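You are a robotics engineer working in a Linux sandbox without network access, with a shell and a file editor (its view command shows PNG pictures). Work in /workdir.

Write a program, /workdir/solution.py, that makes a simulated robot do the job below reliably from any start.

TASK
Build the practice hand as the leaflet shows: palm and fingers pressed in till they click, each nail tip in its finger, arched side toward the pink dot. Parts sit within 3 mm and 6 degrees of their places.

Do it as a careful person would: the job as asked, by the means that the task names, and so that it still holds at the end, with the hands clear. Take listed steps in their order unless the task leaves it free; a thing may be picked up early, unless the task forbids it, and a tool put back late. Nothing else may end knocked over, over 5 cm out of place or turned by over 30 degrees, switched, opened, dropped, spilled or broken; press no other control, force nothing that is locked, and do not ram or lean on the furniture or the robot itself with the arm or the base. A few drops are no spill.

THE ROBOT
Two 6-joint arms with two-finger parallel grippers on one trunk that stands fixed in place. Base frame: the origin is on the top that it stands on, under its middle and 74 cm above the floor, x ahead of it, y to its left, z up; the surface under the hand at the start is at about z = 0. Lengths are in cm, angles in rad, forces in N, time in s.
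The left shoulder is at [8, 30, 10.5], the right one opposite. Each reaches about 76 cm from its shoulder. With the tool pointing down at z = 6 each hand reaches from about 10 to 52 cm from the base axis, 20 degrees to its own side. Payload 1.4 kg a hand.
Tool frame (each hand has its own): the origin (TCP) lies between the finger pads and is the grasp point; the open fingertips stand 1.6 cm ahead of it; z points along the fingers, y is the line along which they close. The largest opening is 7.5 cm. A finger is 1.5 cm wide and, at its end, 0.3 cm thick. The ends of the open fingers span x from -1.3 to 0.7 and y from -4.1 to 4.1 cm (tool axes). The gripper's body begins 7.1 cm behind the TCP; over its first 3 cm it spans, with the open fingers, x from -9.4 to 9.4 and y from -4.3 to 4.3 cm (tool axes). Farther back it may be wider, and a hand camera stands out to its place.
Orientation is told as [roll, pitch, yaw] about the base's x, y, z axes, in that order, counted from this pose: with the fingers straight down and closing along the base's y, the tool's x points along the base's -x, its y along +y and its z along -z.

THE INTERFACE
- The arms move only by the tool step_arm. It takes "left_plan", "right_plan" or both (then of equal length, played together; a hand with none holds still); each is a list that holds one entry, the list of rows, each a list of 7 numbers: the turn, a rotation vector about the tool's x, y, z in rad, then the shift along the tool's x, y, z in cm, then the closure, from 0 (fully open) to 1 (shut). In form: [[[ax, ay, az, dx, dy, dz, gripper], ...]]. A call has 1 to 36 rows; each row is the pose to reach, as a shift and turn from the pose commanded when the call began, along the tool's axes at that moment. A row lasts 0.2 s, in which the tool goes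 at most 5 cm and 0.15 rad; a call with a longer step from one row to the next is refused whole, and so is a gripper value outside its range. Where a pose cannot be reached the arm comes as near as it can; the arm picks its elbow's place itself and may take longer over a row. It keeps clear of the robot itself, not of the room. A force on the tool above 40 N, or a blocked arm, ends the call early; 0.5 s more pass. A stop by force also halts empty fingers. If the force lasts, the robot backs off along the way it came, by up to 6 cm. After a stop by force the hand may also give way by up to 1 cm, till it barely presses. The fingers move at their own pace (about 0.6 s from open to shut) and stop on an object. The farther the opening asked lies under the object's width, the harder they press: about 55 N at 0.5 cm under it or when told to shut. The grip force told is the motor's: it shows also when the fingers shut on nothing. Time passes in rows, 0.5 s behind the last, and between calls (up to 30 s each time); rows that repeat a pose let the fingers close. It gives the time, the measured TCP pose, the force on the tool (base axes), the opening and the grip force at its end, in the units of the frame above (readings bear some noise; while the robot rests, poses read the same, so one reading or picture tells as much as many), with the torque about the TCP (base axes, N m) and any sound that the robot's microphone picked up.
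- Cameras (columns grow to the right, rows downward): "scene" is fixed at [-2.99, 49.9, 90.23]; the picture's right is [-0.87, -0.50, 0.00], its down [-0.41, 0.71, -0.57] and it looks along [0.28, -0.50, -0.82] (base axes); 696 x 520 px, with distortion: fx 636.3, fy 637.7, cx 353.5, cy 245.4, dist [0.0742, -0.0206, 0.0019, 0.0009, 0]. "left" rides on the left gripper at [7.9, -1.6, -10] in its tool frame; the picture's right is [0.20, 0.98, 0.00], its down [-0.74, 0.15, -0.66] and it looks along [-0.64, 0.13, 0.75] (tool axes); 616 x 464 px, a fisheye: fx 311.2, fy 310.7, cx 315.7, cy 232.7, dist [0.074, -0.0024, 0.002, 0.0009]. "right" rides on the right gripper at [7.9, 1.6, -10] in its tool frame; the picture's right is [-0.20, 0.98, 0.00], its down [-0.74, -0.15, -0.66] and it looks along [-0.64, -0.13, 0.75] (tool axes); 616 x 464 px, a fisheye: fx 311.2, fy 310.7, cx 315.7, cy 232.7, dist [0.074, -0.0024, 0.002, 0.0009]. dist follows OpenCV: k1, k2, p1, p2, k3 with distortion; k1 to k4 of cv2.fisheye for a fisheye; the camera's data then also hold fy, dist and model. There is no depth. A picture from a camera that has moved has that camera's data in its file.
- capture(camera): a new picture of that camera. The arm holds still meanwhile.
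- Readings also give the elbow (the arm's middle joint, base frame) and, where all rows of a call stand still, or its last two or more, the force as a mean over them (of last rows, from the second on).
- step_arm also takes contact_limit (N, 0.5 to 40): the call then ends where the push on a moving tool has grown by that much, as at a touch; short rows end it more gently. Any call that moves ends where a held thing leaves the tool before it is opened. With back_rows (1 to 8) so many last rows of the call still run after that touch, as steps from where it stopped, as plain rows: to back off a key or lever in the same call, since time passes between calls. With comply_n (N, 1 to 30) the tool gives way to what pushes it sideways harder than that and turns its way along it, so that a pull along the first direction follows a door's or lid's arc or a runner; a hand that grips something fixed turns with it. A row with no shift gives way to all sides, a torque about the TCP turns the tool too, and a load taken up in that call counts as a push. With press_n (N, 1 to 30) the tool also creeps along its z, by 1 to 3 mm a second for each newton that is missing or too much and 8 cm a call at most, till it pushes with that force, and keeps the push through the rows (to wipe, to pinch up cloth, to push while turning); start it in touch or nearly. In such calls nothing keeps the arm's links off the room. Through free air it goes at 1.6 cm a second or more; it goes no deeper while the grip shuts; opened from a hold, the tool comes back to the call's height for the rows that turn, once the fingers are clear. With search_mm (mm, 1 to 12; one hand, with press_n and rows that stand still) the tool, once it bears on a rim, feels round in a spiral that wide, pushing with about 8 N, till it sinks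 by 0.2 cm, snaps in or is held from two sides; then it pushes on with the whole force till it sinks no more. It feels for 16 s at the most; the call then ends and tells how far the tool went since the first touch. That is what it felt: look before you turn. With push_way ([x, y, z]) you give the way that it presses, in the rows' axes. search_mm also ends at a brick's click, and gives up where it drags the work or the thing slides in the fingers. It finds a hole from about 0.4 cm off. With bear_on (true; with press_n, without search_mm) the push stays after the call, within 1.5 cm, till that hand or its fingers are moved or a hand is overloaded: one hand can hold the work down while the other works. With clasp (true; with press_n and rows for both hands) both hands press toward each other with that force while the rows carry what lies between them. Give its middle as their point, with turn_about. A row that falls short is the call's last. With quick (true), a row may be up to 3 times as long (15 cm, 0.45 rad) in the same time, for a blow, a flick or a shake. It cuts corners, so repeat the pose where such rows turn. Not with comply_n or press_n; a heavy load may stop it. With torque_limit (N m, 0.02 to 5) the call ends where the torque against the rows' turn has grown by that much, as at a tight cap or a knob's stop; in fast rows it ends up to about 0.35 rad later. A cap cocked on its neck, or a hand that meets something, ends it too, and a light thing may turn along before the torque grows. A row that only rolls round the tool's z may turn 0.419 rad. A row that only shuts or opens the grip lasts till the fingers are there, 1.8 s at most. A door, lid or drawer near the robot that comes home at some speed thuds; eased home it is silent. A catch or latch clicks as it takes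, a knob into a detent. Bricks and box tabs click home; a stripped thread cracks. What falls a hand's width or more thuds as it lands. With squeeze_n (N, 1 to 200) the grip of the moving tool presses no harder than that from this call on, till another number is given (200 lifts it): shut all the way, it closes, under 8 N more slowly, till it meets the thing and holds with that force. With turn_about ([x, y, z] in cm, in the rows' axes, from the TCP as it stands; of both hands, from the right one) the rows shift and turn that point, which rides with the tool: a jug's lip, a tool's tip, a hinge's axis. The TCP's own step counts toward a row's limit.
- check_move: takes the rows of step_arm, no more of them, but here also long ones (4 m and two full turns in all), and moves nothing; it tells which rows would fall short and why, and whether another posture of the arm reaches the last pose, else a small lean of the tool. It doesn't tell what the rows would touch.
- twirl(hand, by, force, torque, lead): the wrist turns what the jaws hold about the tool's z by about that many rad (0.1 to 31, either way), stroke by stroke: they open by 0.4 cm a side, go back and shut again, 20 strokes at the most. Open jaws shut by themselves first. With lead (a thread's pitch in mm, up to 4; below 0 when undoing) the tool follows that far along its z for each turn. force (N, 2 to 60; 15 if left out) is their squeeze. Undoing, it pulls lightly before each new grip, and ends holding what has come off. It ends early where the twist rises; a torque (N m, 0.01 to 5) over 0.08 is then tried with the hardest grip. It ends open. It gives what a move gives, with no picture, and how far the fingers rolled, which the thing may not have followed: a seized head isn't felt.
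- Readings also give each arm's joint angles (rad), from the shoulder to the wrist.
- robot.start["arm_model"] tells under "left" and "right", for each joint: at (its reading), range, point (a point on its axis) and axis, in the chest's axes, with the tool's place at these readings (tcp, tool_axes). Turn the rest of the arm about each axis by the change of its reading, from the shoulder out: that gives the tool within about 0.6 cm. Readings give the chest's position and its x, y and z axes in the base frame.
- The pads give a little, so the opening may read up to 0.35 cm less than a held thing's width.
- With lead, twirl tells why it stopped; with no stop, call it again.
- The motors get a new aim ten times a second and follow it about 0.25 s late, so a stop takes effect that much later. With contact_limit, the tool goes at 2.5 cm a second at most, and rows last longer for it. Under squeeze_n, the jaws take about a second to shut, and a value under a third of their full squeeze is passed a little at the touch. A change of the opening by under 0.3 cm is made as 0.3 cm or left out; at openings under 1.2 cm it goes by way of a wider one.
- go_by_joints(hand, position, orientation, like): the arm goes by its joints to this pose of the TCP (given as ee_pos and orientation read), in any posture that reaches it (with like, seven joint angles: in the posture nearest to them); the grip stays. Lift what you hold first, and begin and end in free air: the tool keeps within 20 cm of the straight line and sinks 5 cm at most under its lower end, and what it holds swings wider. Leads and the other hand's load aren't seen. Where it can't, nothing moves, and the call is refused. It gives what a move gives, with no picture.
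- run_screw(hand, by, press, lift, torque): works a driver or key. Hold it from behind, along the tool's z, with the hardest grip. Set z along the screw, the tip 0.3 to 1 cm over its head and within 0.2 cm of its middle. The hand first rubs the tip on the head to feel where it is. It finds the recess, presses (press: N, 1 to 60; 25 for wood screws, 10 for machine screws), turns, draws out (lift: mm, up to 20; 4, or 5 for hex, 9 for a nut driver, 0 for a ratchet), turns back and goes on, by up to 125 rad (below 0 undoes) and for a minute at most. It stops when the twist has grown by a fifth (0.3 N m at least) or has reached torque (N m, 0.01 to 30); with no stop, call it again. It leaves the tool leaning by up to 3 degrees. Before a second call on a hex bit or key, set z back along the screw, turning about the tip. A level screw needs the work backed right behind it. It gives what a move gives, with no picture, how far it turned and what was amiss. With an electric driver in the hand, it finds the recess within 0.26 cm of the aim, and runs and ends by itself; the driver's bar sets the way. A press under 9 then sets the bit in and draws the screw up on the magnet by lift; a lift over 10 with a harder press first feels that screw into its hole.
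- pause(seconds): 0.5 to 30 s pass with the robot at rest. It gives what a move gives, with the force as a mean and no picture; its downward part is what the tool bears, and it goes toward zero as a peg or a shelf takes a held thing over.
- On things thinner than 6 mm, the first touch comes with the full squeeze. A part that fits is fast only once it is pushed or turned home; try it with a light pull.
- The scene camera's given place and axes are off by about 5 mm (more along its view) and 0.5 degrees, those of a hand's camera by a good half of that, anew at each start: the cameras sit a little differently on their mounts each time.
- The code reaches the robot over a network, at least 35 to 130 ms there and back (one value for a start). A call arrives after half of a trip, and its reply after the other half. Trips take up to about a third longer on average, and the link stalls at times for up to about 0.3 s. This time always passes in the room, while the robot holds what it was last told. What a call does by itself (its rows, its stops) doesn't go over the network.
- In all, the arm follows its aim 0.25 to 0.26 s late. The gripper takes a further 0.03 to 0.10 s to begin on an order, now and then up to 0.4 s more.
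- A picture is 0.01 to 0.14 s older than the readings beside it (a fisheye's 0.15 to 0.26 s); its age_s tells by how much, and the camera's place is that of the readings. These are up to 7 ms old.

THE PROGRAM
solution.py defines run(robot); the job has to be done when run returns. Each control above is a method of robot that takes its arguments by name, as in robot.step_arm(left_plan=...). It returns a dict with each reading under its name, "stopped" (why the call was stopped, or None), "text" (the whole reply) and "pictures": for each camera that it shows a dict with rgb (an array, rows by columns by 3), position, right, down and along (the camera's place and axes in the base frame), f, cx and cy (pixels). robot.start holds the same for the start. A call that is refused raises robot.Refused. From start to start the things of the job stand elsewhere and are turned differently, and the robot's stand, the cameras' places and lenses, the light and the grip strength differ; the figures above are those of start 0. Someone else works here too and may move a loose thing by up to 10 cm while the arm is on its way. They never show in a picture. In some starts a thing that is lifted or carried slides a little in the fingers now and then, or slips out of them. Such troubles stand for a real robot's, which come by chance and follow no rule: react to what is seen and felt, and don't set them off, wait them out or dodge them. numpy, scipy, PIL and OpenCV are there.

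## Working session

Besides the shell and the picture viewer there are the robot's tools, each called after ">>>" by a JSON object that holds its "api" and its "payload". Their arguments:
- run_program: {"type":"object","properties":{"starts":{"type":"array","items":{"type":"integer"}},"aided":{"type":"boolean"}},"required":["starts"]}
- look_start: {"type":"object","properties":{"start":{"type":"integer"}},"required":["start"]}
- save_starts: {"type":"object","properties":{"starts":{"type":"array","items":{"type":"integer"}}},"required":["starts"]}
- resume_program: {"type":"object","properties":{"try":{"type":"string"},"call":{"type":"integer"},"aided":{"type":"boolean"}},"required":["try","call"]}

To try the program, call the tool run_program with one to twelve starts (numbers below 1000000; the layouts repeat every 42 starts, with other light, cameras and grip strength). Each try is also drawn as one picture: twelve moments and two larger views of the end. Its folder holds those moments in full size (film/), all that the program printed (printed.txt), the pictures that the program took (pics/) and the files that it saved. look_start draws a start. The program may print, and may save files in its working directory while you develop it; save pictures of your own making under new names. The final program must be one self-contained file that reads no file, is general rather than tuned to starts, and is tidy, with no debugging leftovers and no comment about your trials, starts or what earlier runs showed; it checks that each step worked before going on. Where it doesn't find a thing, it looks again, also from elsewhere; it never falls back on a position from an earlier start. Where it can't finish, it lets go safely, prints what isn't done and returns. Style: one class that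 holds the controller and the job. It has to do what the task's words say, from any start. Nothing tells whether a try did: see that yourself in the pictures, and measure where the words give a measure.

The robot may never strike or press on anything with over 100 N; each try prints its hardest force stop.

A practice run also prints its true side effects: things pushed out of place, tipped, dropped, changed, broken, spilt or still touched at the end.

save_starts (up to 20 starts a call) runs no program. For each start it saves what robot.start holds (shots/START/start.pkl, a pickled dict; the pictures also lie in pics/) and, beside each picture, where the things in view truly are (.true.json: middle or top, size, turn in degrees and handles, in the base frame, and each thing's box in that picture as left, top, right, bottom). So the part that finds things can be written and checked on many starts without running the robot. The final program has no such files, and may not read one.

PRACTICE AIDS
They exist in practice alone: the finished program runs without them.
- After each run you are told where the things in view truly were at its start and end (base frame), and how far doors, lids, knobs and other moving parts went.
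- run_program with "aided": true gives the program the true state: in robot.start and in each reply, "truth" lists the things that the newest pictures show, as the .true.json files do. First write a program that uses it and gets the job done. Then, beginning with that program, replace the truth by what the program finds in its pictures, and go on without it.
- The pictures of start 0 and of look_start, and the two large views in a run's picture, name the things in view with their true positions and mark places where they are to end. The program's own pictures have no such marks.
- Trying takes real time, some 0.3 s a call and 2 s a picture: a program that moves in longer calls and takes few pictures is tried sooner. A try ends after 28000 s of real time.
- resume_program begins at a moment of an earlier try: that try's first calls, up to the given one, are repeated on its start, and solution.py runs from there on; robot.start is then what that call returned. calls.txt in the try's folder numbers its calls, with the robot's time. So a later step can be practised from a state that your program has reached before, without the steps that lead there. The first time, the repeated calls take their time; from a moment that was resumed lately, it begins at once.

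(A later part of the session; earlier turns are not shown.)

```bash
cd /workdir/dev; cat p60_plan.py p80_job.py
```

```text
    # ------------------------------------------------------------ choosing grips

    @staticmethod
    def pushing(arm, q, point, force):
        """How far the aims have to lie beyond the joints for the tool to bear on a point with a force (N)."""
        _, points, axes = chain(arm.name, q)
        return (np.cross(axes, point[..., None, :] - points) * force).sum(-1) / 100 / STIFFNESS

    def compliance(self, arm, q, point):
        """How far the aim has to run ahead for each newton of downward push (cm)."""
        return 100 * (self.pushing(arm, q, point, Z) ** 2 * STIFFNESS).sum(-1)

    def passing_costs(self, arm, tools, holds, ignore, care=0.1):
        """For each hold: how awkward its row of tool poses is for an arm; infinite if one can't be reached."""
        q = self.joints_for(arm, tools)
        slack, costs = margin(q).min(-1), np.full(len(q), np.inf)
        spans, other = np.array([(hold.opening, hold.width) for hold in holds]), self.other(arm)
        parked = self.arm_balls(other, self.rest_postures(other)[0])[-LINK_BALLS:] + [0, 0, 0, 1.0]
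        for span in np.unique(spans[slack > 0.04], axis=0):
            k = np.flatnonzero((slack > 0.04) & (spans == span).all(1))
            gaps = self.room(arm, q[k], ignore, list(set(span)), parked).min(-1)
            costs[k] = np.where(gaps > 0.02, 0.04 / np.maximum(leeway(q[k]).min(-1), 0.016) + care / (abs(gaps) + 0.06), np.inf)
        for T in [T for shunner, T in self.shunned if shunner is arm]:
            apart = inv(T) @ tools
            costs += 1.5 * np.exp(-norm(apart[..., :3, 3]) ** 2 / 25 - 5 * (3 - np.trace(apart[..., :3, :3], 0, -2, -1))).max(-1)
        return costs

    def pick_costs(self, arm, part, holds, T=None):
        tools = (self.where(part) if T is None else T) @ np.array([hold.T for hold in holds])
        tools = np.stack([tools @ shift(0, 0, -4), tools @ shift(0, 0, -1.5), tools, shift(0, 0, 2.5) @ tools], 1)
        return self.passing_costs(arm, tools, holds, [part]) + [hold.cost for hold in holds]

    def seat_pose(self, part):
        return self.where(self.things[SEATS[part.name].base]) @ SEATS[part.name].T

    def place_costs(self, arm, part, holds):
        """The cost of seating a part with each hold (rows) in each of its like turns (columns)."""
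        place, seat, costs = SEATS[part.name], self.seat_pose(part), []
        for turned in part.kind.turns:
            held = turned @ np.array([hold.T for hold in holds])
            way = [1.5 * place.aside + 2.3 * Z, 0.6 * place.aside + 1.2 * Z, -0.3 * Y, (0.3 - 2.5 * place.lean) * Y]
            tools = seat @ np.stack([held, held @ shift(0, 0, -1.5), held @ shift(0, 0, -3.5)]
                                    + [shift(*point + place.depth * Z) @ held for point in way], 1)
            cost = self.passing_costs(arm, tools, holds, [part], 0.25) + 0.8 * np.arccos(np.clip(-held[:, 2, 2], -1, 1)) ** 2
            if place.clicks:
                q = self.joints_for(arm, tools[:, 0])
                cost += self.press_costs(arm, q, seat[:3, 3])
            costs.append(cost)
        return np.transpose(costs)

    def press_costs(self, arm, q, point):
        return (6 * np.maximum(-margin(q + self.pushing(arm, q, point, -30 * Z)), 0)
                + 4 * np.maximum(self.compliance(arm, q, point) - 0.45, 0))

    def push_costs(self, arm, part, pushes):
        tools, face = self.where(part) @ np.array([push.T for push in pushes]), self.where(part) @ pushes[0].face
        costs = 2 * self.press_costs(arm, self.joints_for(arm, tools), face[:3, 3]) if SEATS[part.name].clicks else 0
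        tools = np.stack([tools @ shift(0, 0, -4), shift(*1.3 * face[:3, 2]) @ tools, shift(*-HOVER * face[:3, 2]) @ tools], 1)
        return costs + self.passing_costs(arm, tools, pushes, [part], 0.25) + [push.cost for push in pushes]

    def resting_place(self, arm, part, hold, slant):
        """A pose on the table, clear of other things, in which a held part can be let go and is best taken again.

        With `slant`, the part may stand aslant by about that much, to tip over from there.
        """
        count = 2000
        rests = np.array([rest @ turned for rest in part.kind.rests for turned in part.kind.turns])
        rests = rests[self.rng.integers(len(rests), size=count)] @ pose(rz(self.rng.uniform(-np.pi, np.pi, count) * part.kind.rolls))
        slants = self.rng.normal(0, slant, (count, 3)) * [1, 1, 0]
        places = pose(rz(self.rng.uniform(-np.pi, np.pi, count)) @ rexp(slants), self.rng.uniform([18, -35, 0], [48, 35, 0], (count, 3)))
        places = places @ rests
        places[:, 2, 3] -= app(places, part.kind.mesh.corners)[..., 2].min(1)
        clear = gap_to_prisms(carried(places, part.kind.balls), self.obstacles(arm, [part]), 8.0)
        tools = places @ hold.T
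        tools = np.stack([shift(0, 0, 4) @ tools, tools, tools @ shift(0, 0, -4)], 1)
        costs = self.passing_costs(arm, tools, [hold] * count, [part]) + np.where(clear > 2 + 3 * slant, -0.2 * clear, np.inf)
        best = places[self.shortlist(costs + 0.03 * norm(places[:, :3, 3] - OPEN_TABLE) + 3 * norm(slants), 6)]
        return min(best, key=lambda T: 0 if slant else self.choose_pick(part, T).cost, default=None)

    def choose_pick(self, part, T=None):
        """The arm and the hold to take a part with, if any; it is handed over where no hold does for both ends."""
        holds, choices = part.kind.holds, []
        picks = {hand: self.pick_costs(arm, part, holds, T) for hand, arm in self.arms.items()}
        for hand, arm in self.arms.items():
            k = np.flatnonzero(np.isfinite(picks[hand]))
            if len(k):
                costs = picks[hand][k] + np.minimum(self.place_costs(arm, part, [holds[i] for i in k]).min(1), 100)
                choices.append((costs.min(), arm, holds[k[costs.argmin()]]))
        if choices and min(choice[0] for choice in choices) > HANDOVER_COST + 1.5:
            for hand, arm in self.arms.items():
                passing = self.plan_handover(arm, part, holds, picks[hand])
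                if passing:
                    choices.append((passing.cost, arm, passing.given))
        cost, arm, hold = min(choices, key=lambda choice: choice[0], default=(np.inf, None, None))
        return SimpleNamespace(cost=cost, arm=arm, hold=hold)

    def shortlist(self, costs, count):
        order = np.argsort(costs + self.rng.uniform(0, 1, len(costs)))[:count]
        return order[np.isfinite(costs[order])]

    def pair_costs(self, arm, holds, others):
        """How tight it gets for each hold of an arm (rows) beside each hold of the other arm (columns)."""
        a, b = (np.array([carried(hold.T, gripper_balls(hand, hold.opening, hold.width)) for hold in some])
                for hand, some in ((arm.name, holds), (OTHER[arm.name], others)))
        for balls in (a, b):
            balls[:, -BODY_BALLS:, 3] += 0.5
        gaps = np.array([(cdist(balls[:, :3], b[..., :3].reshape(-1, 3)) - balls[:, 3:]).min(0) for balls in a])
        gaps = (gaps.reshape(len(a), len(b), -1) - b[..., 3]).min(-1)
        return np.where(gaps > 0.45, HANDOVER_COST + 0.5 / np.maximum(gaps - 0.25, 0.2), np.inf)

    def plan_handover(self, giver, part, holds, costs):
        """Two holds that leave each other room, and a place in the air where both arms reach them.

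        The taker's hold either serves for seating the part, or for giving it back to a hold that does.
        """
        taker, takes = self.other(giver), part.kind.holds
        own = np.array([hold.cost for hold in takes])
        onward, back = (self.place_costs(arm, part, takes).min(1) + own for arm in (taker, giver))
        gives, taken, best = self.shortlist(costs, 45), self.shortlist(onward, 45), self.shortlist(back, 30)
        returned = {}
        if len(best):
            spare = self.rng.permutation(len(takes))[:110]
            via = self.pair_costs(taker, [takes[j] for j in spare], [takes[j] for j in best]) + back[best] + own[spare, None]
            returned = {j: takes[best[row.argmin()]] for j, row in zip(spare, via) if row.min() < onward[j]}
            onward[spare] = np.minimum(onward[spare], via.min(1))
            taken = np.union1d(taken, spare)
        if not len(gives) or not len(taken):
            return None
        pairs = costs[gives, None] + self.pair_costs(giver, [holds[i] for i in gives], [takes[j] for j in taken]) + onward[taken]
        for _ in range(25):
            i, j = np.unravel_index(pairs.argmin(), pairs.shape)
            if not np.isfinite(pairs[i, j]):
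                break
            given, take = holds[gives[i]], takes[taken[j]]
            place = self.meeting_place(giver, part, given, take)
            if place is not None and taken[j] in returned and self.meeting_place(taker, part, take, returned[taken[j]]) is None:
                pairs[:, j] = np.inf
            elif place is not None:
                return SimpleNamespace(cost=pairs[i, j], given=given, taken=take, place=place)
            pairs[:, j] += 0.3
            pairs[i, j] = np.inf
        return None

    def meeting_place(self, giver, part, given, taken):
        taker, back = self.other(giver), np.array([np.eye(4), shift(0, 0, -5)])

        def reach(places):
            give, take = (self.joints_for(arm, places[:, None] @ hold.T @ back) for arm, hold in ((giver, given), (taker, taken)))
            return give, take, np.minimum(margin(give), margin(take)).min(1)

        low, high = np.array([[20, -15, 14], [42, 18, 36]])
        places = pose(Rotation.random(3000, self.rng).as_matrix(), self.rng.uniform(low, high, (3000, 3)))
        places = places[np.argsort(-reach(places)[2])[:50]]
        near = places[:, None] @ nudge(self.rng.normal(0, [3, 3, 3, 0.2, 0.2, 0.2], (1500, 6))).reshape(50, 30, 4, 4)
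        near[..., :3, 3] = np.clip(near[..., :3, 3], low, high)
        places = np.vstack([places, near[np.arange(50), reach(near.reshape(-1, 4, 4))[2].reshape(50, 30).argmax(1)]])
        give, take, slack = reach(places)
        k = np.flatnonzero(slack > 0.12)
        if not len(k):
            return None
        a, b = self.arm_balls(giver, give[k, 0])[:, JAW_BALLS:, None], self.arm_balls(taker, take[k, 0])[:, None, -LINK_BALLS:]
        c, d = self.arm_balls(taker, take[k, 0])[:, JAW_BALLS:, None], self.arm_balls(giver, give[k, 0])[:, None, -LINK_BALLS:]
        gaps = np.min([(norm(a[..., :3] - b[..., :3]) - a[..., 3] - b[..., 3]).min((1, 2)),
                       (norm(c[..., :3] - d[..., :3]) - c[..., 3] - d[..., 3]).min((1, 2)),
                       self.room(giver, give[k], [part], None, NOBODY).min(1),
                       self.room(taker, take[k], [part], None, NOBODY).min(1),
                       gap_to_prisms(np.c_[places[k, :3, 3], np.full(len(k), 8.0)][:, None], self.obstacles(giver, [part]))], 0)
        merit = np.where(gaps > 2.5, np.minimum(slack[k], 0.4) - 0.01 * places[k, 2, 3], -np.inf)
        return places[k[merit.argmax()]] if np.isfinite(merit.max()) else None

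    def shoves(self, part, count=500):
        """Pushes along the table that keep a part clear of other things: where they touch, their strokes, its poses."""
        T = self.where(part)
        skin = app(T, cloud(part.kind.mesh, part.kind.tone)[::3]) * [1, 1, 0]
        middle, size = skin.mean(0), 0.7 * norm(skin.std(0))
        heading, aside, length = self.rng.uniform([-np.pi, 0.1, 2.5], [np.pi, 0.9, 9], (count, 3)).T
        along, across = np.moveaxis(skin @ rz(heading), -1, 0)[:2]
        line = across.min(1) + aside * np.ptp(across, axis=1)
        touches = skin[(along + 100 * (abs(across - line[:, None]) > 0.3)).argmin(1)]
        strokes = rz(heading)[:, :, 0] * length[:, None]
        places, yaws, poses = np.tile(middle, (count, 1)), np.zeros(count), []
        for _ in range(8):
            lever, step = (rz(yaws) @ (touches - middle)[..., None])[..., 0], strokes / 8
            slide = (size ** 2 * step + lever * (lever * step).sum(1)[:, None]) / (size ** 2 + norm(lever)[:, None] ** 2)
            places, yaws = places + slide, yaws + np.cross(lever, slide)[:, 2] / size ** 2
            poses.append(pose(rz(yaws), places) @ shift(*-middle) @ T)
        poses = np.stack(poses, 1)
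        solids = self.obstacles(self.arms["left"], [part])
        gaps = gap_to_prisms(carried(poses, part.kind.balls), solids)
        least = min(gap_to_prisms(carried(T, part.kind.balls), solids) - 0.1, 1.2)
        merit = np.minimum(gaps[:, -1], 4) - 0.1 * norm(places - OPEN_TABLE) + self.rng.uniform(0, 3, count)
        k = np.argsort(-merit)
        k = k[(gaps[k].min(1) > least) & (abs(yaws[k]) < 1.3)]
        return touches[k], strokes[k], poses[k]

    def plan_shove(self, part):
        """A push with shut jaws that should leave a part where it can be taken, or nearer to that."""
        T, plans = self.where(part), []
        height = min(0.4 * app(T, part.kind.mesh.corners)[:, 2].max(), 0.6)
        for touch, stroke, poses in zip(*self.shoves(part)):
            lean = np.c_[self.rng.uniform(-height, height, (150, 2)), np.zeros(150)]
            R = rexp(lean) @ rz(self.rng.uniform(-np.pi, np.pi, 150)) @ DOWN
            tools = pose(R, touch + height * Z - R @ [0.05, 0, 1.46])
            tools = tools[gap_to_prisms(carried(shift(*-unit(stroke)) @ tools, gripper_balls("left", 0)),
                                        placed(part.kind.prisms, T)) > 0.1]
            starts, ends = shift(*-1.8 * unit(stroke)) @ tools, shift(*stroke) @ tools
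            rows = np.stack([starts @ shift(0, 0, -4), starts, (starts + ends) / 2, ends, shift(0, 0, 4) @ ends], 1)
            holds = [SimpleNamespace(T=inv(T) @ start, opening=0.0, width=0.0, flat=height < 0.25) for start in starts]
            costs = {hand: self.passing_costs(arm, rows, holds, [part]) for hand, arm in self.arms.items()}
            hand = min(costs, key=lambda hand: costs[hand].min(initial=np.inf))
            if np.isfinite(costs[hand]).any():
                picks = [min(self.pick_costs(arm, part, part.kind.holds, after).min() for arm in self.arms.values())
                         for after in poses[[4, 7]]]
                cost = costs[hand].min() + np.minimum(picks, 8).sum() + 0.3 * norm(poses[-1, :3, 3] - OPEN_TABLE)
                plans.append(SimpleNamespace(cost=cost, arm=self.arms[hand],
                                             hold=holds[costs[hand].argmin()], stroke=stroke + 1.8 * unit(stroke), after=poses[-1]))
            if len(plans) == 20:
                break
        return min(plans, key=lambda plan: plan.cost, default=None)
    # ------------------------------------------------------------ the job

    def advance(self, part):
        """Does the next thing that brings a part nearer to its place."""
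        if not self.things["stand"].sure:
            return self.locate(self.things["stand"])
        if self.is_arm(part.parent):
            arm, hold = part.parent, self.present_hold(part.parent)
            if part.unseen >= 3:
                return self.lay_down(arm)
            cost = self.place_costs(arm, part, [hold]).min()
            plan = cost > 5.5 and self.plan_handover(arm, part, [hold], np.zeros(1))
            print('held %.1f' % cost, plan and '%.1f' % plan.cost)  # DEV
            if plan and plan.cost < cost:
                self.shunned.append((arm, self.seat_pose(part) @ hold.T))
                return self.hand_over(arm, plan)
            return self.insert(arm) if cost < 9 else self.lay_down(arm)
        base = self.things[SEATS[part.name].base]
        if part.parent is base and not part.sure:
            return self.inspect_seat(part)
        if part.parent is base and (part.clicked or (part.pushed < 3 and not self.is_askew(part))):
            return self.push_home(part)
        if not self.is_found(part) and part.maybe_seated:
            part.maybe_seated = False
            return self.inspect_seat(part)
        if part.parent is not base and not (self.is_found(part) and (part.parent or part).sure):
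            self.locate(part)
        for rack in self.racks_near(self.where(part)) if part.fell else ():
            if not rack.sure:
                self.locate(rack)
        choice = self.choose_pick(part)
        if choice.hold is None or (part.missed >= 3 and part.parent is None):
            return self.shove(part)
        print('pick', part.name, choice.arm.name, '%.1f' % choice.cost, 'tool z', choice.hold.T[:3, 2], 'y', choice.hold.T[:3, 1])  # DEV
        return self.pick(choice.arm, part, choice.hold)

    def mount(self, part):
        """Works on a part till it is home or the tries are used up."""
        tries, self.sounds, self.shunned = TRIES, [], []
        while tries > 0 and not part.home:
            tries -= 1
            try:
                self.advance(part)
            except Trouble as trouble:
                print(f"{part.name}: {trouble}")
                tries -= trouble.weight - 1
                self.shunned += [(arm, self.where(arm)) for arm in self.arms.values()]
        self.checkpoint(part.name)  # DEV
        if not part.home:
            self.stand_clear()

    def finish(self, step):
        """Mounts the parts of a step; one that resists is tried again after the others."""
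        parts = [self.things[name] for name in step]
        for part in parts * 2:
            if not part.home:
                self.mount(part)
        for part in parts:
            if not part.home:
                raise Trouble(f"the {part.name} couldn't be put in its place")

    def stand_clear(self):
        """Sets down what is still held, and takes both hands away from the work."""
        for _ in range(3):
            for arm in self.arms.values():
                try:
                    if arm.held is not None:
                        self.lay_down(arm)
                    self.park(arm)
                except Trouble as trouble:
                    print(trouble)

    def build(self):
        try:
            self.survey()
            self.checkpoint('survey')  # DEV
            for step in STEPS:
                self.finish(step)
            for name in STEPS[-1]:  # a last look at each nail, which also shows that its finger still stands
                self.things[name].home = self.things[name].sure = False
            self.finish(STEPS[-1])
        except Trouble as trouble:
            print(trouble)
        self.stand_clear()
        missing = [name for name in SEATS if not self.things[name].home]
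        print("Not done: " + ", ".join(missing) if missing else "The hand is built.")


def run(robot):
    HandBuilder(robot).build()
```

```bash
cd /workdir/dev; cat p25_parts.py; cat p55_look.py
```

```text
# ---------------------------------------------------------------- the parts
# A part's frame is the one it has in the built hand: z up from where it bears on the part below, -y
# toward the pink dot, the thumb at -x.

X, Y, Z = np.eye(3)
JAW_CORNERS = np.array([[0.69, 0, 1.46], [-0.59, 0, 1.46], [-2.93, 0, -1.19]])
DISC_TOP, POST_TOP, PEG, NAIL_BED, SLOT_Y, SLOT_DEPTH = 1.38, 7.5, 1.2, 1.4, -0.315, 0.9
HOVER = 0.5
NAIL_TONES = {"yellow": YELLOW, "teal": TEAL, "red": RED, "blue": BLUE, "purple": PURPLE}


def grips(point, down, closings, tilts, width, play, pad=0.85, reach=None, cost=0.0, squeeze=200, flat=False):
    """Ways to hold a part.

    The jaws come along `down`, tilted about their closing line, and take the point `pad` ahead of the
    TCP. With `reach`, they go just that far beyond the point. They are opened by `play` more than `width`.
    For a `flat` thing their tips are set on what it lies on.
    """
    found, middle = [], np.array([0.05, 0, pad])
    for closing in closings:
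        for tilt in np.radians(tilts):
            R = np.c_[np.cross(closing, down), closing, down] @ ry(tilt)
            ahead = ((JAW_CORNERS - middle) @ R.T @ down).max()
            if reach is None or ahead < 1.35:
                at = point - R @ middle + (0 if reach is None else reach - ahead) * down
                found.append(SimpleNamespace(T=pose(R, at), width=width, opening=min(width + play, FULL_OPENING),
                                             point=np.array(point, float), cost=cost, squeeze=squeeze, flat=flat))
    return found


def pushes(face, edges, yaws):
    """Ways to bring shut jaws just over the origin of `face`, with a level edge of theirs that runs about along its y."""
    found = []
    for yaw in np.radians(yaws):
        for R, contact in edges:
            R = rz(yaw) @ DOWN @ R
            found.append(SimpleNamespace(T=face @ pose(R, HOVER * Z - R @ contact), width=0.0, opening=0.0,
                                         face=face, cost=3 * np.cos(yaw) ** 2, flat=False))
    return found


def tip_edges(most):
    return [(rx(tilt), (0.05, 0.27 * np.sign(tilt), 1.46)) for tilt in np.radians(range(-most, most + 1, 10))]


def kind(mesh, prisms, tone=GREY, holds=(), rests=(np.eye(4),), turns=(np.eye(4),), top=(0, 0, 0)):
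    """A shape with the ways to hold it, the ways it can lie on the table and the turns that leave it alike."""
    on_top = holds and pushes(shift(*top), tip_edges(50) + [(ry(0.848), (-1.2, 0, 0.77))], range(0, 360, 15))
    return SimpleNamespace(mesh=mesh, prisms=prisms, balls=filled(prisms), tone=tone, holds=holds, rests=rests,
                           turns=turns, pushes=on_top, tamps=(), slot=None, rolls=False)


def stand_kind():
    disc = loft([oval(r, r, z, count=64) for r, z in ((6.2, 0), (6.2, 1.2), (6.05, 1.35))], GREY, np.pi)
    post = loft([rect(0.8, 0.5, 1.2), rect(0.8, 0.5, POST_TOP - 0.2), rect(0.6, 0.3, POST_TOP)], GREY, np.pi)
    return kind(join(disc, post, patch(oval(0.82, 0.82, 1.37, 0, -4.42), PINK)),
                [prism((6.2, 6.2, 0.68), (0, 0, 0.68), 6.2), prism((0.8, 0.5, 3.1), (0, 0, 4.4))])


def leaflet_kind():
    lean = rx(-0.47)
    return kind(moved(loft([rect(21, 0.1, 0), rect(21, 0.1, 29.7)], GREY), pose(lean)),
                [prism((21, 2, 14), lean @ [0, 1.8, 16], 0, lean), prism((21, 2, 2), (0, 2, 2)),
                 prism((21, 4, 12), (0, 16, 12))])


def rack_kind(a, b, top, hole, places):
    holes = [patch(rect(*hole, top + 0.01, x), WOOD) for x in places]
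    return kind(join(loft([rounded(a, b, 0.4, 0), rounded(a, b, 0.4, top)], WOOD), *holes),
                [prism((a, b, top / 2), (0, 0, top / 2), 0.4)], WOOD)


def ring_kind(a, b, height, tone):
    mesh = join(loft([oval(a, b, 0, count=40), oval(a, b, height, count=40)], tone),
                patch(rect(0.84, 0.54, height + 0.01), tone), patch(rect(0.84, 0.54, -0.01), tone, False))
    over = pose(rx(np.pi), (0, 0, height))
    holds = grips(0.3 * height * Z, -Z, (Y, -Y), range(-45, 46, 15), 2 * b, 2.0, reach=0.08)
    holds += grips(0.3 * height * Z, -Z, (X, -X), range(-45, 46, 15), 2 * a, 2.0, reach=0.08, cost=0.8)
    holds += [SimpleNamespace(**dict(vars(hold), T=over @ hold.T, point=app(over, hold.point))) for hold in holds]
    rests = [np.eye(4)]
    if height > 2:
        rests.append(pose(rx(np.pi / 2), (0, 0, b)))
        for side in (Y, -Y):
            holds += grips(height / 2 * Z + 1.2 * side, -side, (Z, -Z), (-30, 0, 30), height, 2.0, cost=1.0)
    return kind(mesh, [prism((a, b, height / 2), (0, 0, height / 2), b)], tone, holds, rests,
                [turned @ pose(rz(yaw)) for turned in (np.eye(4), over) for yaw in (0, np.pi)], (1.9, 0, height))


def palm_kind():
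    body = ((0, 2.8, 2, 2), (0.8, 2.99, 1.935, 2.13), (1.8, 3.53, 1.845, 2.4), (3, 3.98, 1.78, 2.62),
            (4.2, 4.29, 1.675, 2.95), (5.5, 4.43, 1.58, 3.2), (6.8, 4.52, 1.465, 3.63), (8, 4.385, 1.105, 4))
    stub = ((0.55, -2.33, 0.6, 0.75), (1.3, -3.26, 1.41, 1.36), (2, -4.315, 1.36, 1.5), (2.7, -5.225, 1.385, 1.4),
            (3.4, -5.66, 1.3, 1.29), (4.2, -6, 1.125, 1.115))
    mesh = join(loft([oval(a, b, z, power=power) for z, a, b, power in body], SKIN),
                loft([oval(a, b, z, x, count=20) for z, x, a, b in stub], SKIN, 1.0),
                *[patch(rect(0.477, 0.374, z + 0.01, x), SKIN) for x, z in ((-6, 4.2), (-3.3, 8), (-1.1, 8), (1.1, 8), (3.3, 8))],
                patch(rect(0.826, 0.526, -0.01), SKIN, False))
    prisms = [prism((3.2, 1.9, 1), (0, 0, 1), 1.8), prism((4.2, 1.75, 1.5), (0, 0, 3.5), 1.4),
              prism((4.5, 1.5, 1.5), (0, 0, 6.5), 0.9), prism((1, 1.4, 1.6), (-4.5, 0, 2.2), 0.9, ry(-0.9)),
              prism((1.2, 1.2, 0.6), (-5.9, 0, 3.6), 1.2)]
    holds = grips((0, 0, 6.2), -Z, (Y, -Y), range(-60, 61, 15), 3.0, 2.4, pad=0.3)
    holds += grips((0, 0, 1.0), Z, (Y, -Y), range(-45, 46, 15), 3.9, 2.4, pad=0.3, cost=0.5)
    inward, _, across = ry(0.25).T  # lying flat, it is taken between its top and the underside of the thumb's stub
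    for tilt in range(-90, 91, 10):
        holds += grips((-4.364, 0, 4.79), inward, (across, -across), [tilt], 6.85, 1.0, 0.4, 0.7, 1.2 * np.cos(np.radians(tilt)))
    rests = [pose(rx(side * 1.655), (0, 0, 2.02)) for side in (1, -1)] + [np.eye(4), pose(rx(np.pi), (0, 0, 8))]
    return kind(mesh, prisms, SKIN, holds, rests, top=(0, 0, 8))


def digit_kind(length, lean=0.0):
    """A finger; the thumb's tip stands `lean` to the side of its peg."""
    ledge = length - NAIL_BED

    def bow(z):
        return lean * np.sin(np.pi / 2 * min(z / (0.8 * ledge), 1))

    levels = ((0, 0.8), (0.017, 0.925), (0.22, 0.868), (0.44, 0.888), (0.555, 0.928), (0.68, 0.876), (0.85, 0.895), (1, 0.875))
    rings = [oval(r, r, share * ledge, bow(share * ledge), count=24) for share, r in levels]
    for z, r in ((0.01, 0.875), (0.42, 0.885), (0.77, 0.838), (1.09, 0.672), (1.3, 0.415), (1.4, 0.15)):
        rings.append(np.maximum(oval(r, r, ledge + z, lean, count=24), [-9, -0.115, 0]))
    peg = loft([rect(0.33, 0.24, -PEG), rect(0.45, 0.358, 0.13 - PEG), rect(0.45, 0.358, 0)], GREY, np.pi)
    mesh = join(loft(rings, SKIN, 0.95), peg, patch(rect(0.635, 0.19, ledge + 0.02, lean, SLOT_Y), SKIN))
    prisms = [prism((0.45, 0.36, 0.6), (0, 0, -0.6)), prism((0.9, 0.9, 1), (bow(1), 0, 1), 0.9),
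              prism((0.9, 0.9, ledge / 2 - 1), (lean, 0, ledge / 2 + 1), 0.9),
              prism((0.7, 0.45, 0.6), (lean, 0.35, ledge + 0.6), 0.4)]
    around = rz(np.radians(range(0, 360, 15)))[:, :, 1]
    holds = []
    for pad, cost in ((0.5, 0.0), (1.0, 0.3)):
        holds += grips((lean, 0, ledge - 0.9), -Z, around, range(-90, 91, 15), 1.8, 1.5, pad, cost=cost)
    bent = ry(np.arctan(bow(1.5) - bow(0.5)))
    holds += grips((bow(1), 0, 1), bent @ Z, around @ bent.T, (-90, -75, -60, -45, 45, 60, 75, 90), 1.8, 1.5, 1.0, cost=0.8)
    for closing, width in ((X, 0.9), (Y, 0.72)):
        holds += grips((0, 0, -0.75), Z, (closing, -closing), range(-90, 46, 15), width, 1.8, 1.05, reach=0.45)
    rolls = (0.18, np.pi - 0.18, np.pi / 2) if lean else (np.pi,)
    rests = [pose(rx(np.pi / 2 - (0.062 if lean else 0)) @ rz(roll), (0, 0, 0.92)) for roll in rolls]
    digit = kind(mesh, prisms, SKIN, holds, rests, top=(lean, 0.1, length))
    digit.slot, digit.rolls = shift(lean, SLOT_Y, ledge - SLOT_DEPTH), not lean
    return digit


def nail_kind(tone):
    u = np.linspace(-1, 1, 7)
    rings = [np.vstack([np.c_[half * u, arch * u * u - 0.16, z + 0 * u], np.c_[half * u, arch * u * u - 0.14, z + 0 * u][::-1]])
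             for z, half, arch in ((0, 0.595, 0.3), (1.6, 0.585, 0.3), (2.3, 0.54, 0.3), (2.9, 0.465, 0.28), (3.52, 0.36, 0.23))]
    holds = grips((0, 0, 3.0), -Z, (Y, -Y), range(-90, 61, 5), 0.32, 1.3, reach=0.55, squeeze=15)
    holds += grips((0, 0.1, 2.9), -Z, (X, -X), range(-90, 61, 10), 1.0, 0.9, reach=0.55, cost=3.0, squeeze=8)
    holds += grips((0, 0, 0.5), Z, (Y, -Y), range(-60, 46, 15), 0.32, 1.3, reach=0.55, cost=1.0, squeeze=15)
    for side in (1, -1):  # lying flat, it is taken by its ends, and passed back by way of a hold on its middle
        holds += grips((0, 0, 1.76), side * Y, (Z, -Z), (-12, 0, 12), 3.52, 1.0, reach=0.08, cost=1.0, squeeze=15, flat=True)
        holds += grips((0, 0, 1.35), side * Y, (X, -X), (-30, -20), 1.2, 0.9, reach=0.35, cost=1.0, squeeze=8)
        holds += grips((0, 0, 1.45), side * X, (Y, -Y), (-30, -20), 0.32, 1.3, reach=0.5, cost=1.0, squeeze=15)
    nail = kind(loft(rings, tone, 1.0), [prism((0.6, 0.16, 1.75), (0, 0, 1.75))], tone, holds,
                [pose(rx(side * np.pi / 2), (0, 0, 0.16)) for side in (1, -1)], top=(0, 0, 3.52))
    nail.prisms = [prism((0.6, 0.35, 1.75), (0, 0, 1.75))]  # too thick to pass between the balls of shut jaws
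    nail.tamps = pushes(pose(np.c_[-Z, X, -Y], (0, -0.16, 1.75)), tip_edges(60), np.r_[45:136:15, 225:316:15])
    return nail


MEDIUM = digit_kind(7.1)
KINDS = {"stand": stand_kind(), "leaflet": leaflet_kind(),
         "finger rack": rack_kind(10.8, 2.4, 1.8, (0.52, 0.42), np.arange(-2, 3) * 4.2),
         "tip rack": rack_kind(8.8, 2.0, 1.33, (0.66, 0.22), np.arange(-2, 3) * 3.4),
         "cuff": ring_kind(3.18, 2.38, 1.0, GOLD), "wrist piece": ring_kind(2.82, 2.01, 3.0, SKIN), "palm": palm_kind(),
         "index finger": MEDIUM, "middle finger": digit_kind(8.2), "ring finger": MEDIUM,
         "thumb": digit_kind(5.6, -1.1), "short finger": digit_kind(5.6),
         **{colour + " nail": nail_kind(tone) for colour, tone in NAIL_TONES.items()}}


def seat(base, T, depth, clicks=False, aside=-Y, lean=0.0):
    """Where a part goes on its base, how far it slides in, from which side it is brought there, and how
    far it leans on a wall that guides it."""
    return SimpleNamespace(base=base, T=T, depth=depth, clicks=clicks, aside=aside, lean=lean)


def post_seat(z, clicks=False):
    return seat("stand", shift(0, 0, DISC_TOP + z), POST_TOP - DISC_TOP - z, clicks)


# The leaflet's steps; within a step the order is free.
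STEPS = [{"cuff": post_seat(0)}, {"wrist piece": post_seat(1)}, {"palm": post_seat(4, True)},
         {name + " finger": seat("palm", shift(x, 0, 8), PEG, True, X)
          for name, x in (("index", -3.3), ("middle", -1.1), ("ring", 1.1))},
         {"thumb": seat("palm", shift(-6, 0, 4.2), PEG, True),
          "short finger": seat("palm", shift(3.3, 0, 8), PEG, True, X)},
         {colour + " nail": seat(digit, KINDS[digit].slot, SLOT_DEPTH, lean=0.12)
          for colour, digit in (("red", "thumb"), ("purple", "index finger"), ("yellow", "middle finger"),
                                ("teal", "ring finger"), ("blue", "short finger"))}]
SEATS = {name: place for step in STEPS for name, place in step.items()}
RACKED = {**{name + " finger": ("finger rack", shift(x, 0, 1.8)) for name, x in (("index", -4.2), ("ring", 4.2), ("middle", 8.4))},
          **{colour + " nail": ("tip rack", shift(3.4 * (k - 2), 0, 0.42)) for k, colour in enumerate(NAIL_TONES)}}
SUPPORTS = ("stand", "finger rack", "tip rack")
IN_SEAT = [0.04, 0.04, 0.02, 0.02, 0.02, 0.03]

    # ------------------------------------------------------------ looking

    def balance(self, pic):
        """Sets a camera's white from the green of the table."""
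        x, y = grid(np.arange(5.0, 55), np.arange(-45.0, 55))
        pixels = project(pic, app(inv(self.where(self.cameras[pic["name"]])), np.c_[x, y, 0 * x]))
        colours = sample(cv2.blur(pic["rgb"].astype(np.float32), (5, 5)), pixels[None, in_picture(pic, pixels)])[0]
        colours = colours[colours[:, 1] > 0.6 * np.percentile(colours[:, 1], 90)]
        redness = chroma(colours)[:, 0]
        table = np.median(colours[redness < np.percentile(redness, 10) + 0.06], 0)
        red, yellow = TONES[TABLE]
        self.gains[pic["name"]] = (124 * np.exp([red, 0, red / 2 - yellow]) - 4) / table

    def calibrate_cameras(self):
        """Finds how each hand's camera sits from its own jaws, at two openings."""
        for closure in (0.5, 0.0):
            for arm in self.arms.values():
                arm.closure = closure
            self.play({hand: [arm.aim] * 5 for hand, arm in self.arms.items()})
            for hand, arm in self.arms.items():
                pic = self.capture(hand)
                for _ in range(2):
                    self.accept(self.match([pic], [arm]))

    def share_seen(self, arm, eyes, points, hiding):
        """For camera poses, the share of the points that neither the gripper nor the given balls hide."""
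        local, pic = app(inv(eyes), points), self.lenses[arm.name]
        seen = in_picture(pic, project(pic, local), 20) & ~behind_balls(local, carried(inv(eyes), hiding))
        for opening in (arm.opening - 0.8, arm.opening + 0.8):
            ahead = depth(unit(local).reshape(-1, 3), gripper_mesh(opening), inv(self.cameras[arm.name].T))
            seen &= ahead.reshape(seen.shape) > norm(local)
        return seen.mean(-1)

    def viewpoints(self, arm, points, reach, dips, ignore=(), partner=None, count=4000):
        """Free postures whose camera looks at some points: joints, camera poses and the share seen."""
        heading, dip, roll, far, x, y = self.rng.uniform([-np.pi, dips[0], -np.pi, reach[0], -0.15, -0.25],
                                                         [np.pi, dips[1], np.pi, reach[1], 0.5, 0.25], (count, 6)).T
        R = rz(heading) @ ry(dip + np.pi / 2) @ rz(roll)
        eyes = pose(R @ rx(-x) @ ry(y), points.mean(0) - far[:, None] * R[:, :, 2])
        q = self.joints_for(arm, eyes @ inv(self.cameras[arm.name].T))
        k = np.flatnonzero(margin(q) > 0.08)[:400]
        k = k[self.room(arm, q[k], partner=None if partner is None else np.vstack(partner)) > 2.5][:150] if len(k) else k
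        if not len(k):
            return q[k], eyes[k], far[k]
        other = self.other(arm)
        hiding = [carried(self.where(t), t.kind.balls) for t in self.found() if not any(t is i for i in ignore)]
        hiding = np.vstack(hiding + [self.arm_balls(other, other.q) if partner is None else partner[1]])
        hiding = hiding[norm(hiding[:, :3] - points.mean(0)) < reach[1] + 4]
        return q[k], eyes[k], self.share_seen(arm, eyes[k], points, hiding)

    def settle(self):
        self.read(self.robot.pause(seconds=0.6))

    def watch(self, arm, points, reach, dips, ignore=(), partner=None, prefer=None):
        """Takes an arm's camera to where it sees some points well; prefer(ways) rates the sides to look from."""
        q, eyes, share = self.viewpoints(arm, points, reach, dips, ignore, partner, 8000)
        ways = eyes[:, :3, 3] - points.mean(0)
        merit = 3 * share - 0.06 * norm(ways) - 0.1 * norm(q - arm.q) + (prefer(unit(ways)) if prefer else 0)
        for k in np.argsort(-merit)[:4]:
            if share[k] > 0.5:
                way = self.route(arm, q[k])
                if way is not None:
                    return self.follow({arm.name: way})
        return False

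    @staticmethod
    def quality(fit, *bodies):
        """How well the outlines of bodies lie on edges, from 0 to 1; a short outline counts for less."""
        items = [item for item in fit.items if any(item.body is body for body in bodies)]
        return sum(item.score * item.count for item in items) / (6 + sum(item.count for item in items))

    def explain(self, pics, body, about, story, start):
        """Fits pictures under one story of what has moved, beginning from a change of the estimate."""
        self.loosen(body, story.doubt)
        for thing in about:
            if thing.parent is None and thing is not body:
                self.loosen(thing, story.nudged * np.array([1, 1, 0, 0, 0, 0.2]))
        for pic in pics:
            offsets = self.arms[pic["name"]].slot.start + np.arange(6)
            self.spread[offsets, offsets] += story.astray ** 2
        self.correct(start)
        fit = self.match(pics, [body, *about], start)
        flaws = sum(max(0.7 - item.score, 0) * min(item.count / 150, 1) for item in fit.items)
        merit = self.quality(fit, body) - 0.5 * flaws - story.price - 0.0015 * fit.strain
        return SimpleNamespace(merit=merit, fit=fit, story=story, change=start + fit.change, memory=self.memory())

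    def recognise(self, pics, body, about, doubt, wider=()):
        """Takes in what pictures show of a body and those about it.

        It may have moved as far as `doubt` says. While that fits badly, less likely stories are tried: the
        things about it were nudged, the arms are astray, or one of the `wider` doubts holds.
        """
        def story(doubt, price, nudged=0.0, astray=0.0, scatter=0.0):
            return SimpleNamespace(doubt=doubt, price=price, nudged=nudged, astray=astray, scatter=scatter)

        self.snapshot(pics, body, about, doubt, wider)  # DEV
        stories = [story(0.03 * doubt, 0), story(doubt, 0.015), story(doubt, 0.03, 0.25), None, story(doubt, 0.03, astray=0.008),
                   story(doubt, 0.05, 1.0), story(doubt, 0.05, astray=0.025), story(doubt, 0.015, scatter=1), None]
        for k, wide in enumerate(wider):
            stories += [story(wide, 0.04, scatter=1)] + [None] * (k % 2)
        memory, best = self.memory(), None
        for attempt, told in enumerate(stories):
            start = np.zeros(len(self.spread)) if told else best.change.copy()
            start[body.slot] += self.rng.multivariate_normal(np.zeros(6), (told or best.story).doubt) * (told.scatter if told else 0.2)
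            trial = self.explain(pics, body, about, told or best.story, start)
            self.recall(memory)
            best = trial if best is None or trial.merit > best.merit else best
            if best.merit > (0.62 if attempt < 8 else 0.5) and best.fit.strain < (30 if attempt < 8 else 60):
                break
        self.recall(best.memory)
        self.seen(pics, best.fit, body, f"{attempt}{'n' * (best.story.nudged > 0)}{'a' * (best.story.astray > 0)}")  # DEV
        if self.quality(best.fit, body) < 0.44:
            self.recall(memory)
            return False
        self.accept(best.fit)
        self.fit = best.fit
        return True

    def variants(self, pics, body, moves, doubt):
        """Fits pictures with a body, and what stands on it, moved in several ways; the estimate stays as it is."""
        memory, fits = self.memory(), []
        for T in moves:
            self.reframe(body, T)
            self.loosen(body, doubt)
            fit = self.match(pics, [thing for thing in self.found() if self.rides_on(thing, body)])
            fit.merit, fit.memory = sum(item.count * (item.score - 0.35) for item in fit.items), self.memory()
            fits.append(fit)
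            self.recall(memory)
        return fits

    def check_way(self, pic, rack):
        """Turns a rack end for end if what stands in it shows better that way."""
        fits = self.variants([pic], rack, [np.eye(4), HALF_TURN], SLIGHT)
        print('   way %.0f %.0f' % (fits[0].merit, fits[1].merit))  # DEV
        if fits[1].merit > fits[0].merit + CLEAR_MARGIN:
            self.reframe(rack, HALF_TURN)

    def check_arch(self, part):
        """Weighs up, look by look, to which side a nail that has lain loose is arched; its ends or its seat tell."""
        eyes = app(inv(self.where(part)), np.array([self.where(self.cameras[pic["name"]])[:3, 3] for pic in self.fit.pics]))
        if part.parent is not self.things[SEATS[part.name].base] and abs(unit(eyes)[:, 2]).max() < 0.4:
            return
        fits = self.variants(self.fit.pics, part, [np.eye(4), HALF_TURN], [0.05, 0.05, 0.1, 0.01, 0.01, 0.05])
        part.arched += self.quality(fits[0], part) - self.quality(fits[1], part)
        print('   arch %.2f %.2f -> %.2f' % (self.quality(fits[0], part), self.quality(fits[1], part), part.arched))  # DEV
        if part.arched < 0:
            self.reframe(part, HALF_TURN)
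            part.arched, part.home = -part.arched, False
            raise Trouble(f"the {part.name} is arched the other way")

    def check_roll(self, part):
        """Tries a finger that has lain loose at several rolls in the latest pictures; the ledge at its tip tells."""
        if np.isfinite(part.arched):
            self.check_arch(part)
        if not part.may_have_rolled:
            return
        rolls = np.arange(0, 6, np.pi / (4 if part.parent is None else 2))
        fits = self.variants(self.fit.pics, part, pose(rz(rolls)), [0.01, 0.01, 0.02, 0.005, 0.005, 0.25])
        merits = np.array([fit.merit for fit in fits]) - CLEAR_MARGIN * (rolls > 0)
        print('   roll', np.round(merits[1:] + CLEAR_MARGIN - merits[0]))  # DEV
        if merits.argmax() > 0:
            self.recall(fits[merits.argmax()].memory)
            self.accept(fits[merits.argmax()])
            raise Trouble(f"the {part.name} is turned another way")
        part.may_have_rolled = part.parent is None or merits[0] - merits[np.cos(rolls) < 0.1].max() < 3 * CLEAR_MARGIN

    def shows(self, body):
        """Whether the latest pictures leave it open that a body is where it is thought to be."""
        items = [item for item in self.fit.items if item.body is body]
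        return sum(item.count for item in items) < 40 or self.quality(self.fit, body) > 0.3

    def study(self, arms, body, about, doubt, wider=()):
        self.settle()
        return self.recognise([self.capture(arm.name) for arm in arms], body, about, doubt, wider)

    def family(self, body):
        """The things that belong with a body: all that stands on the same thing on the table."""
        while body.parent is not None and not self.is_arm(body.parent):
            body = body.parent
        return [thing for thing in self.found() if self.rides_on(thing, body)]
```

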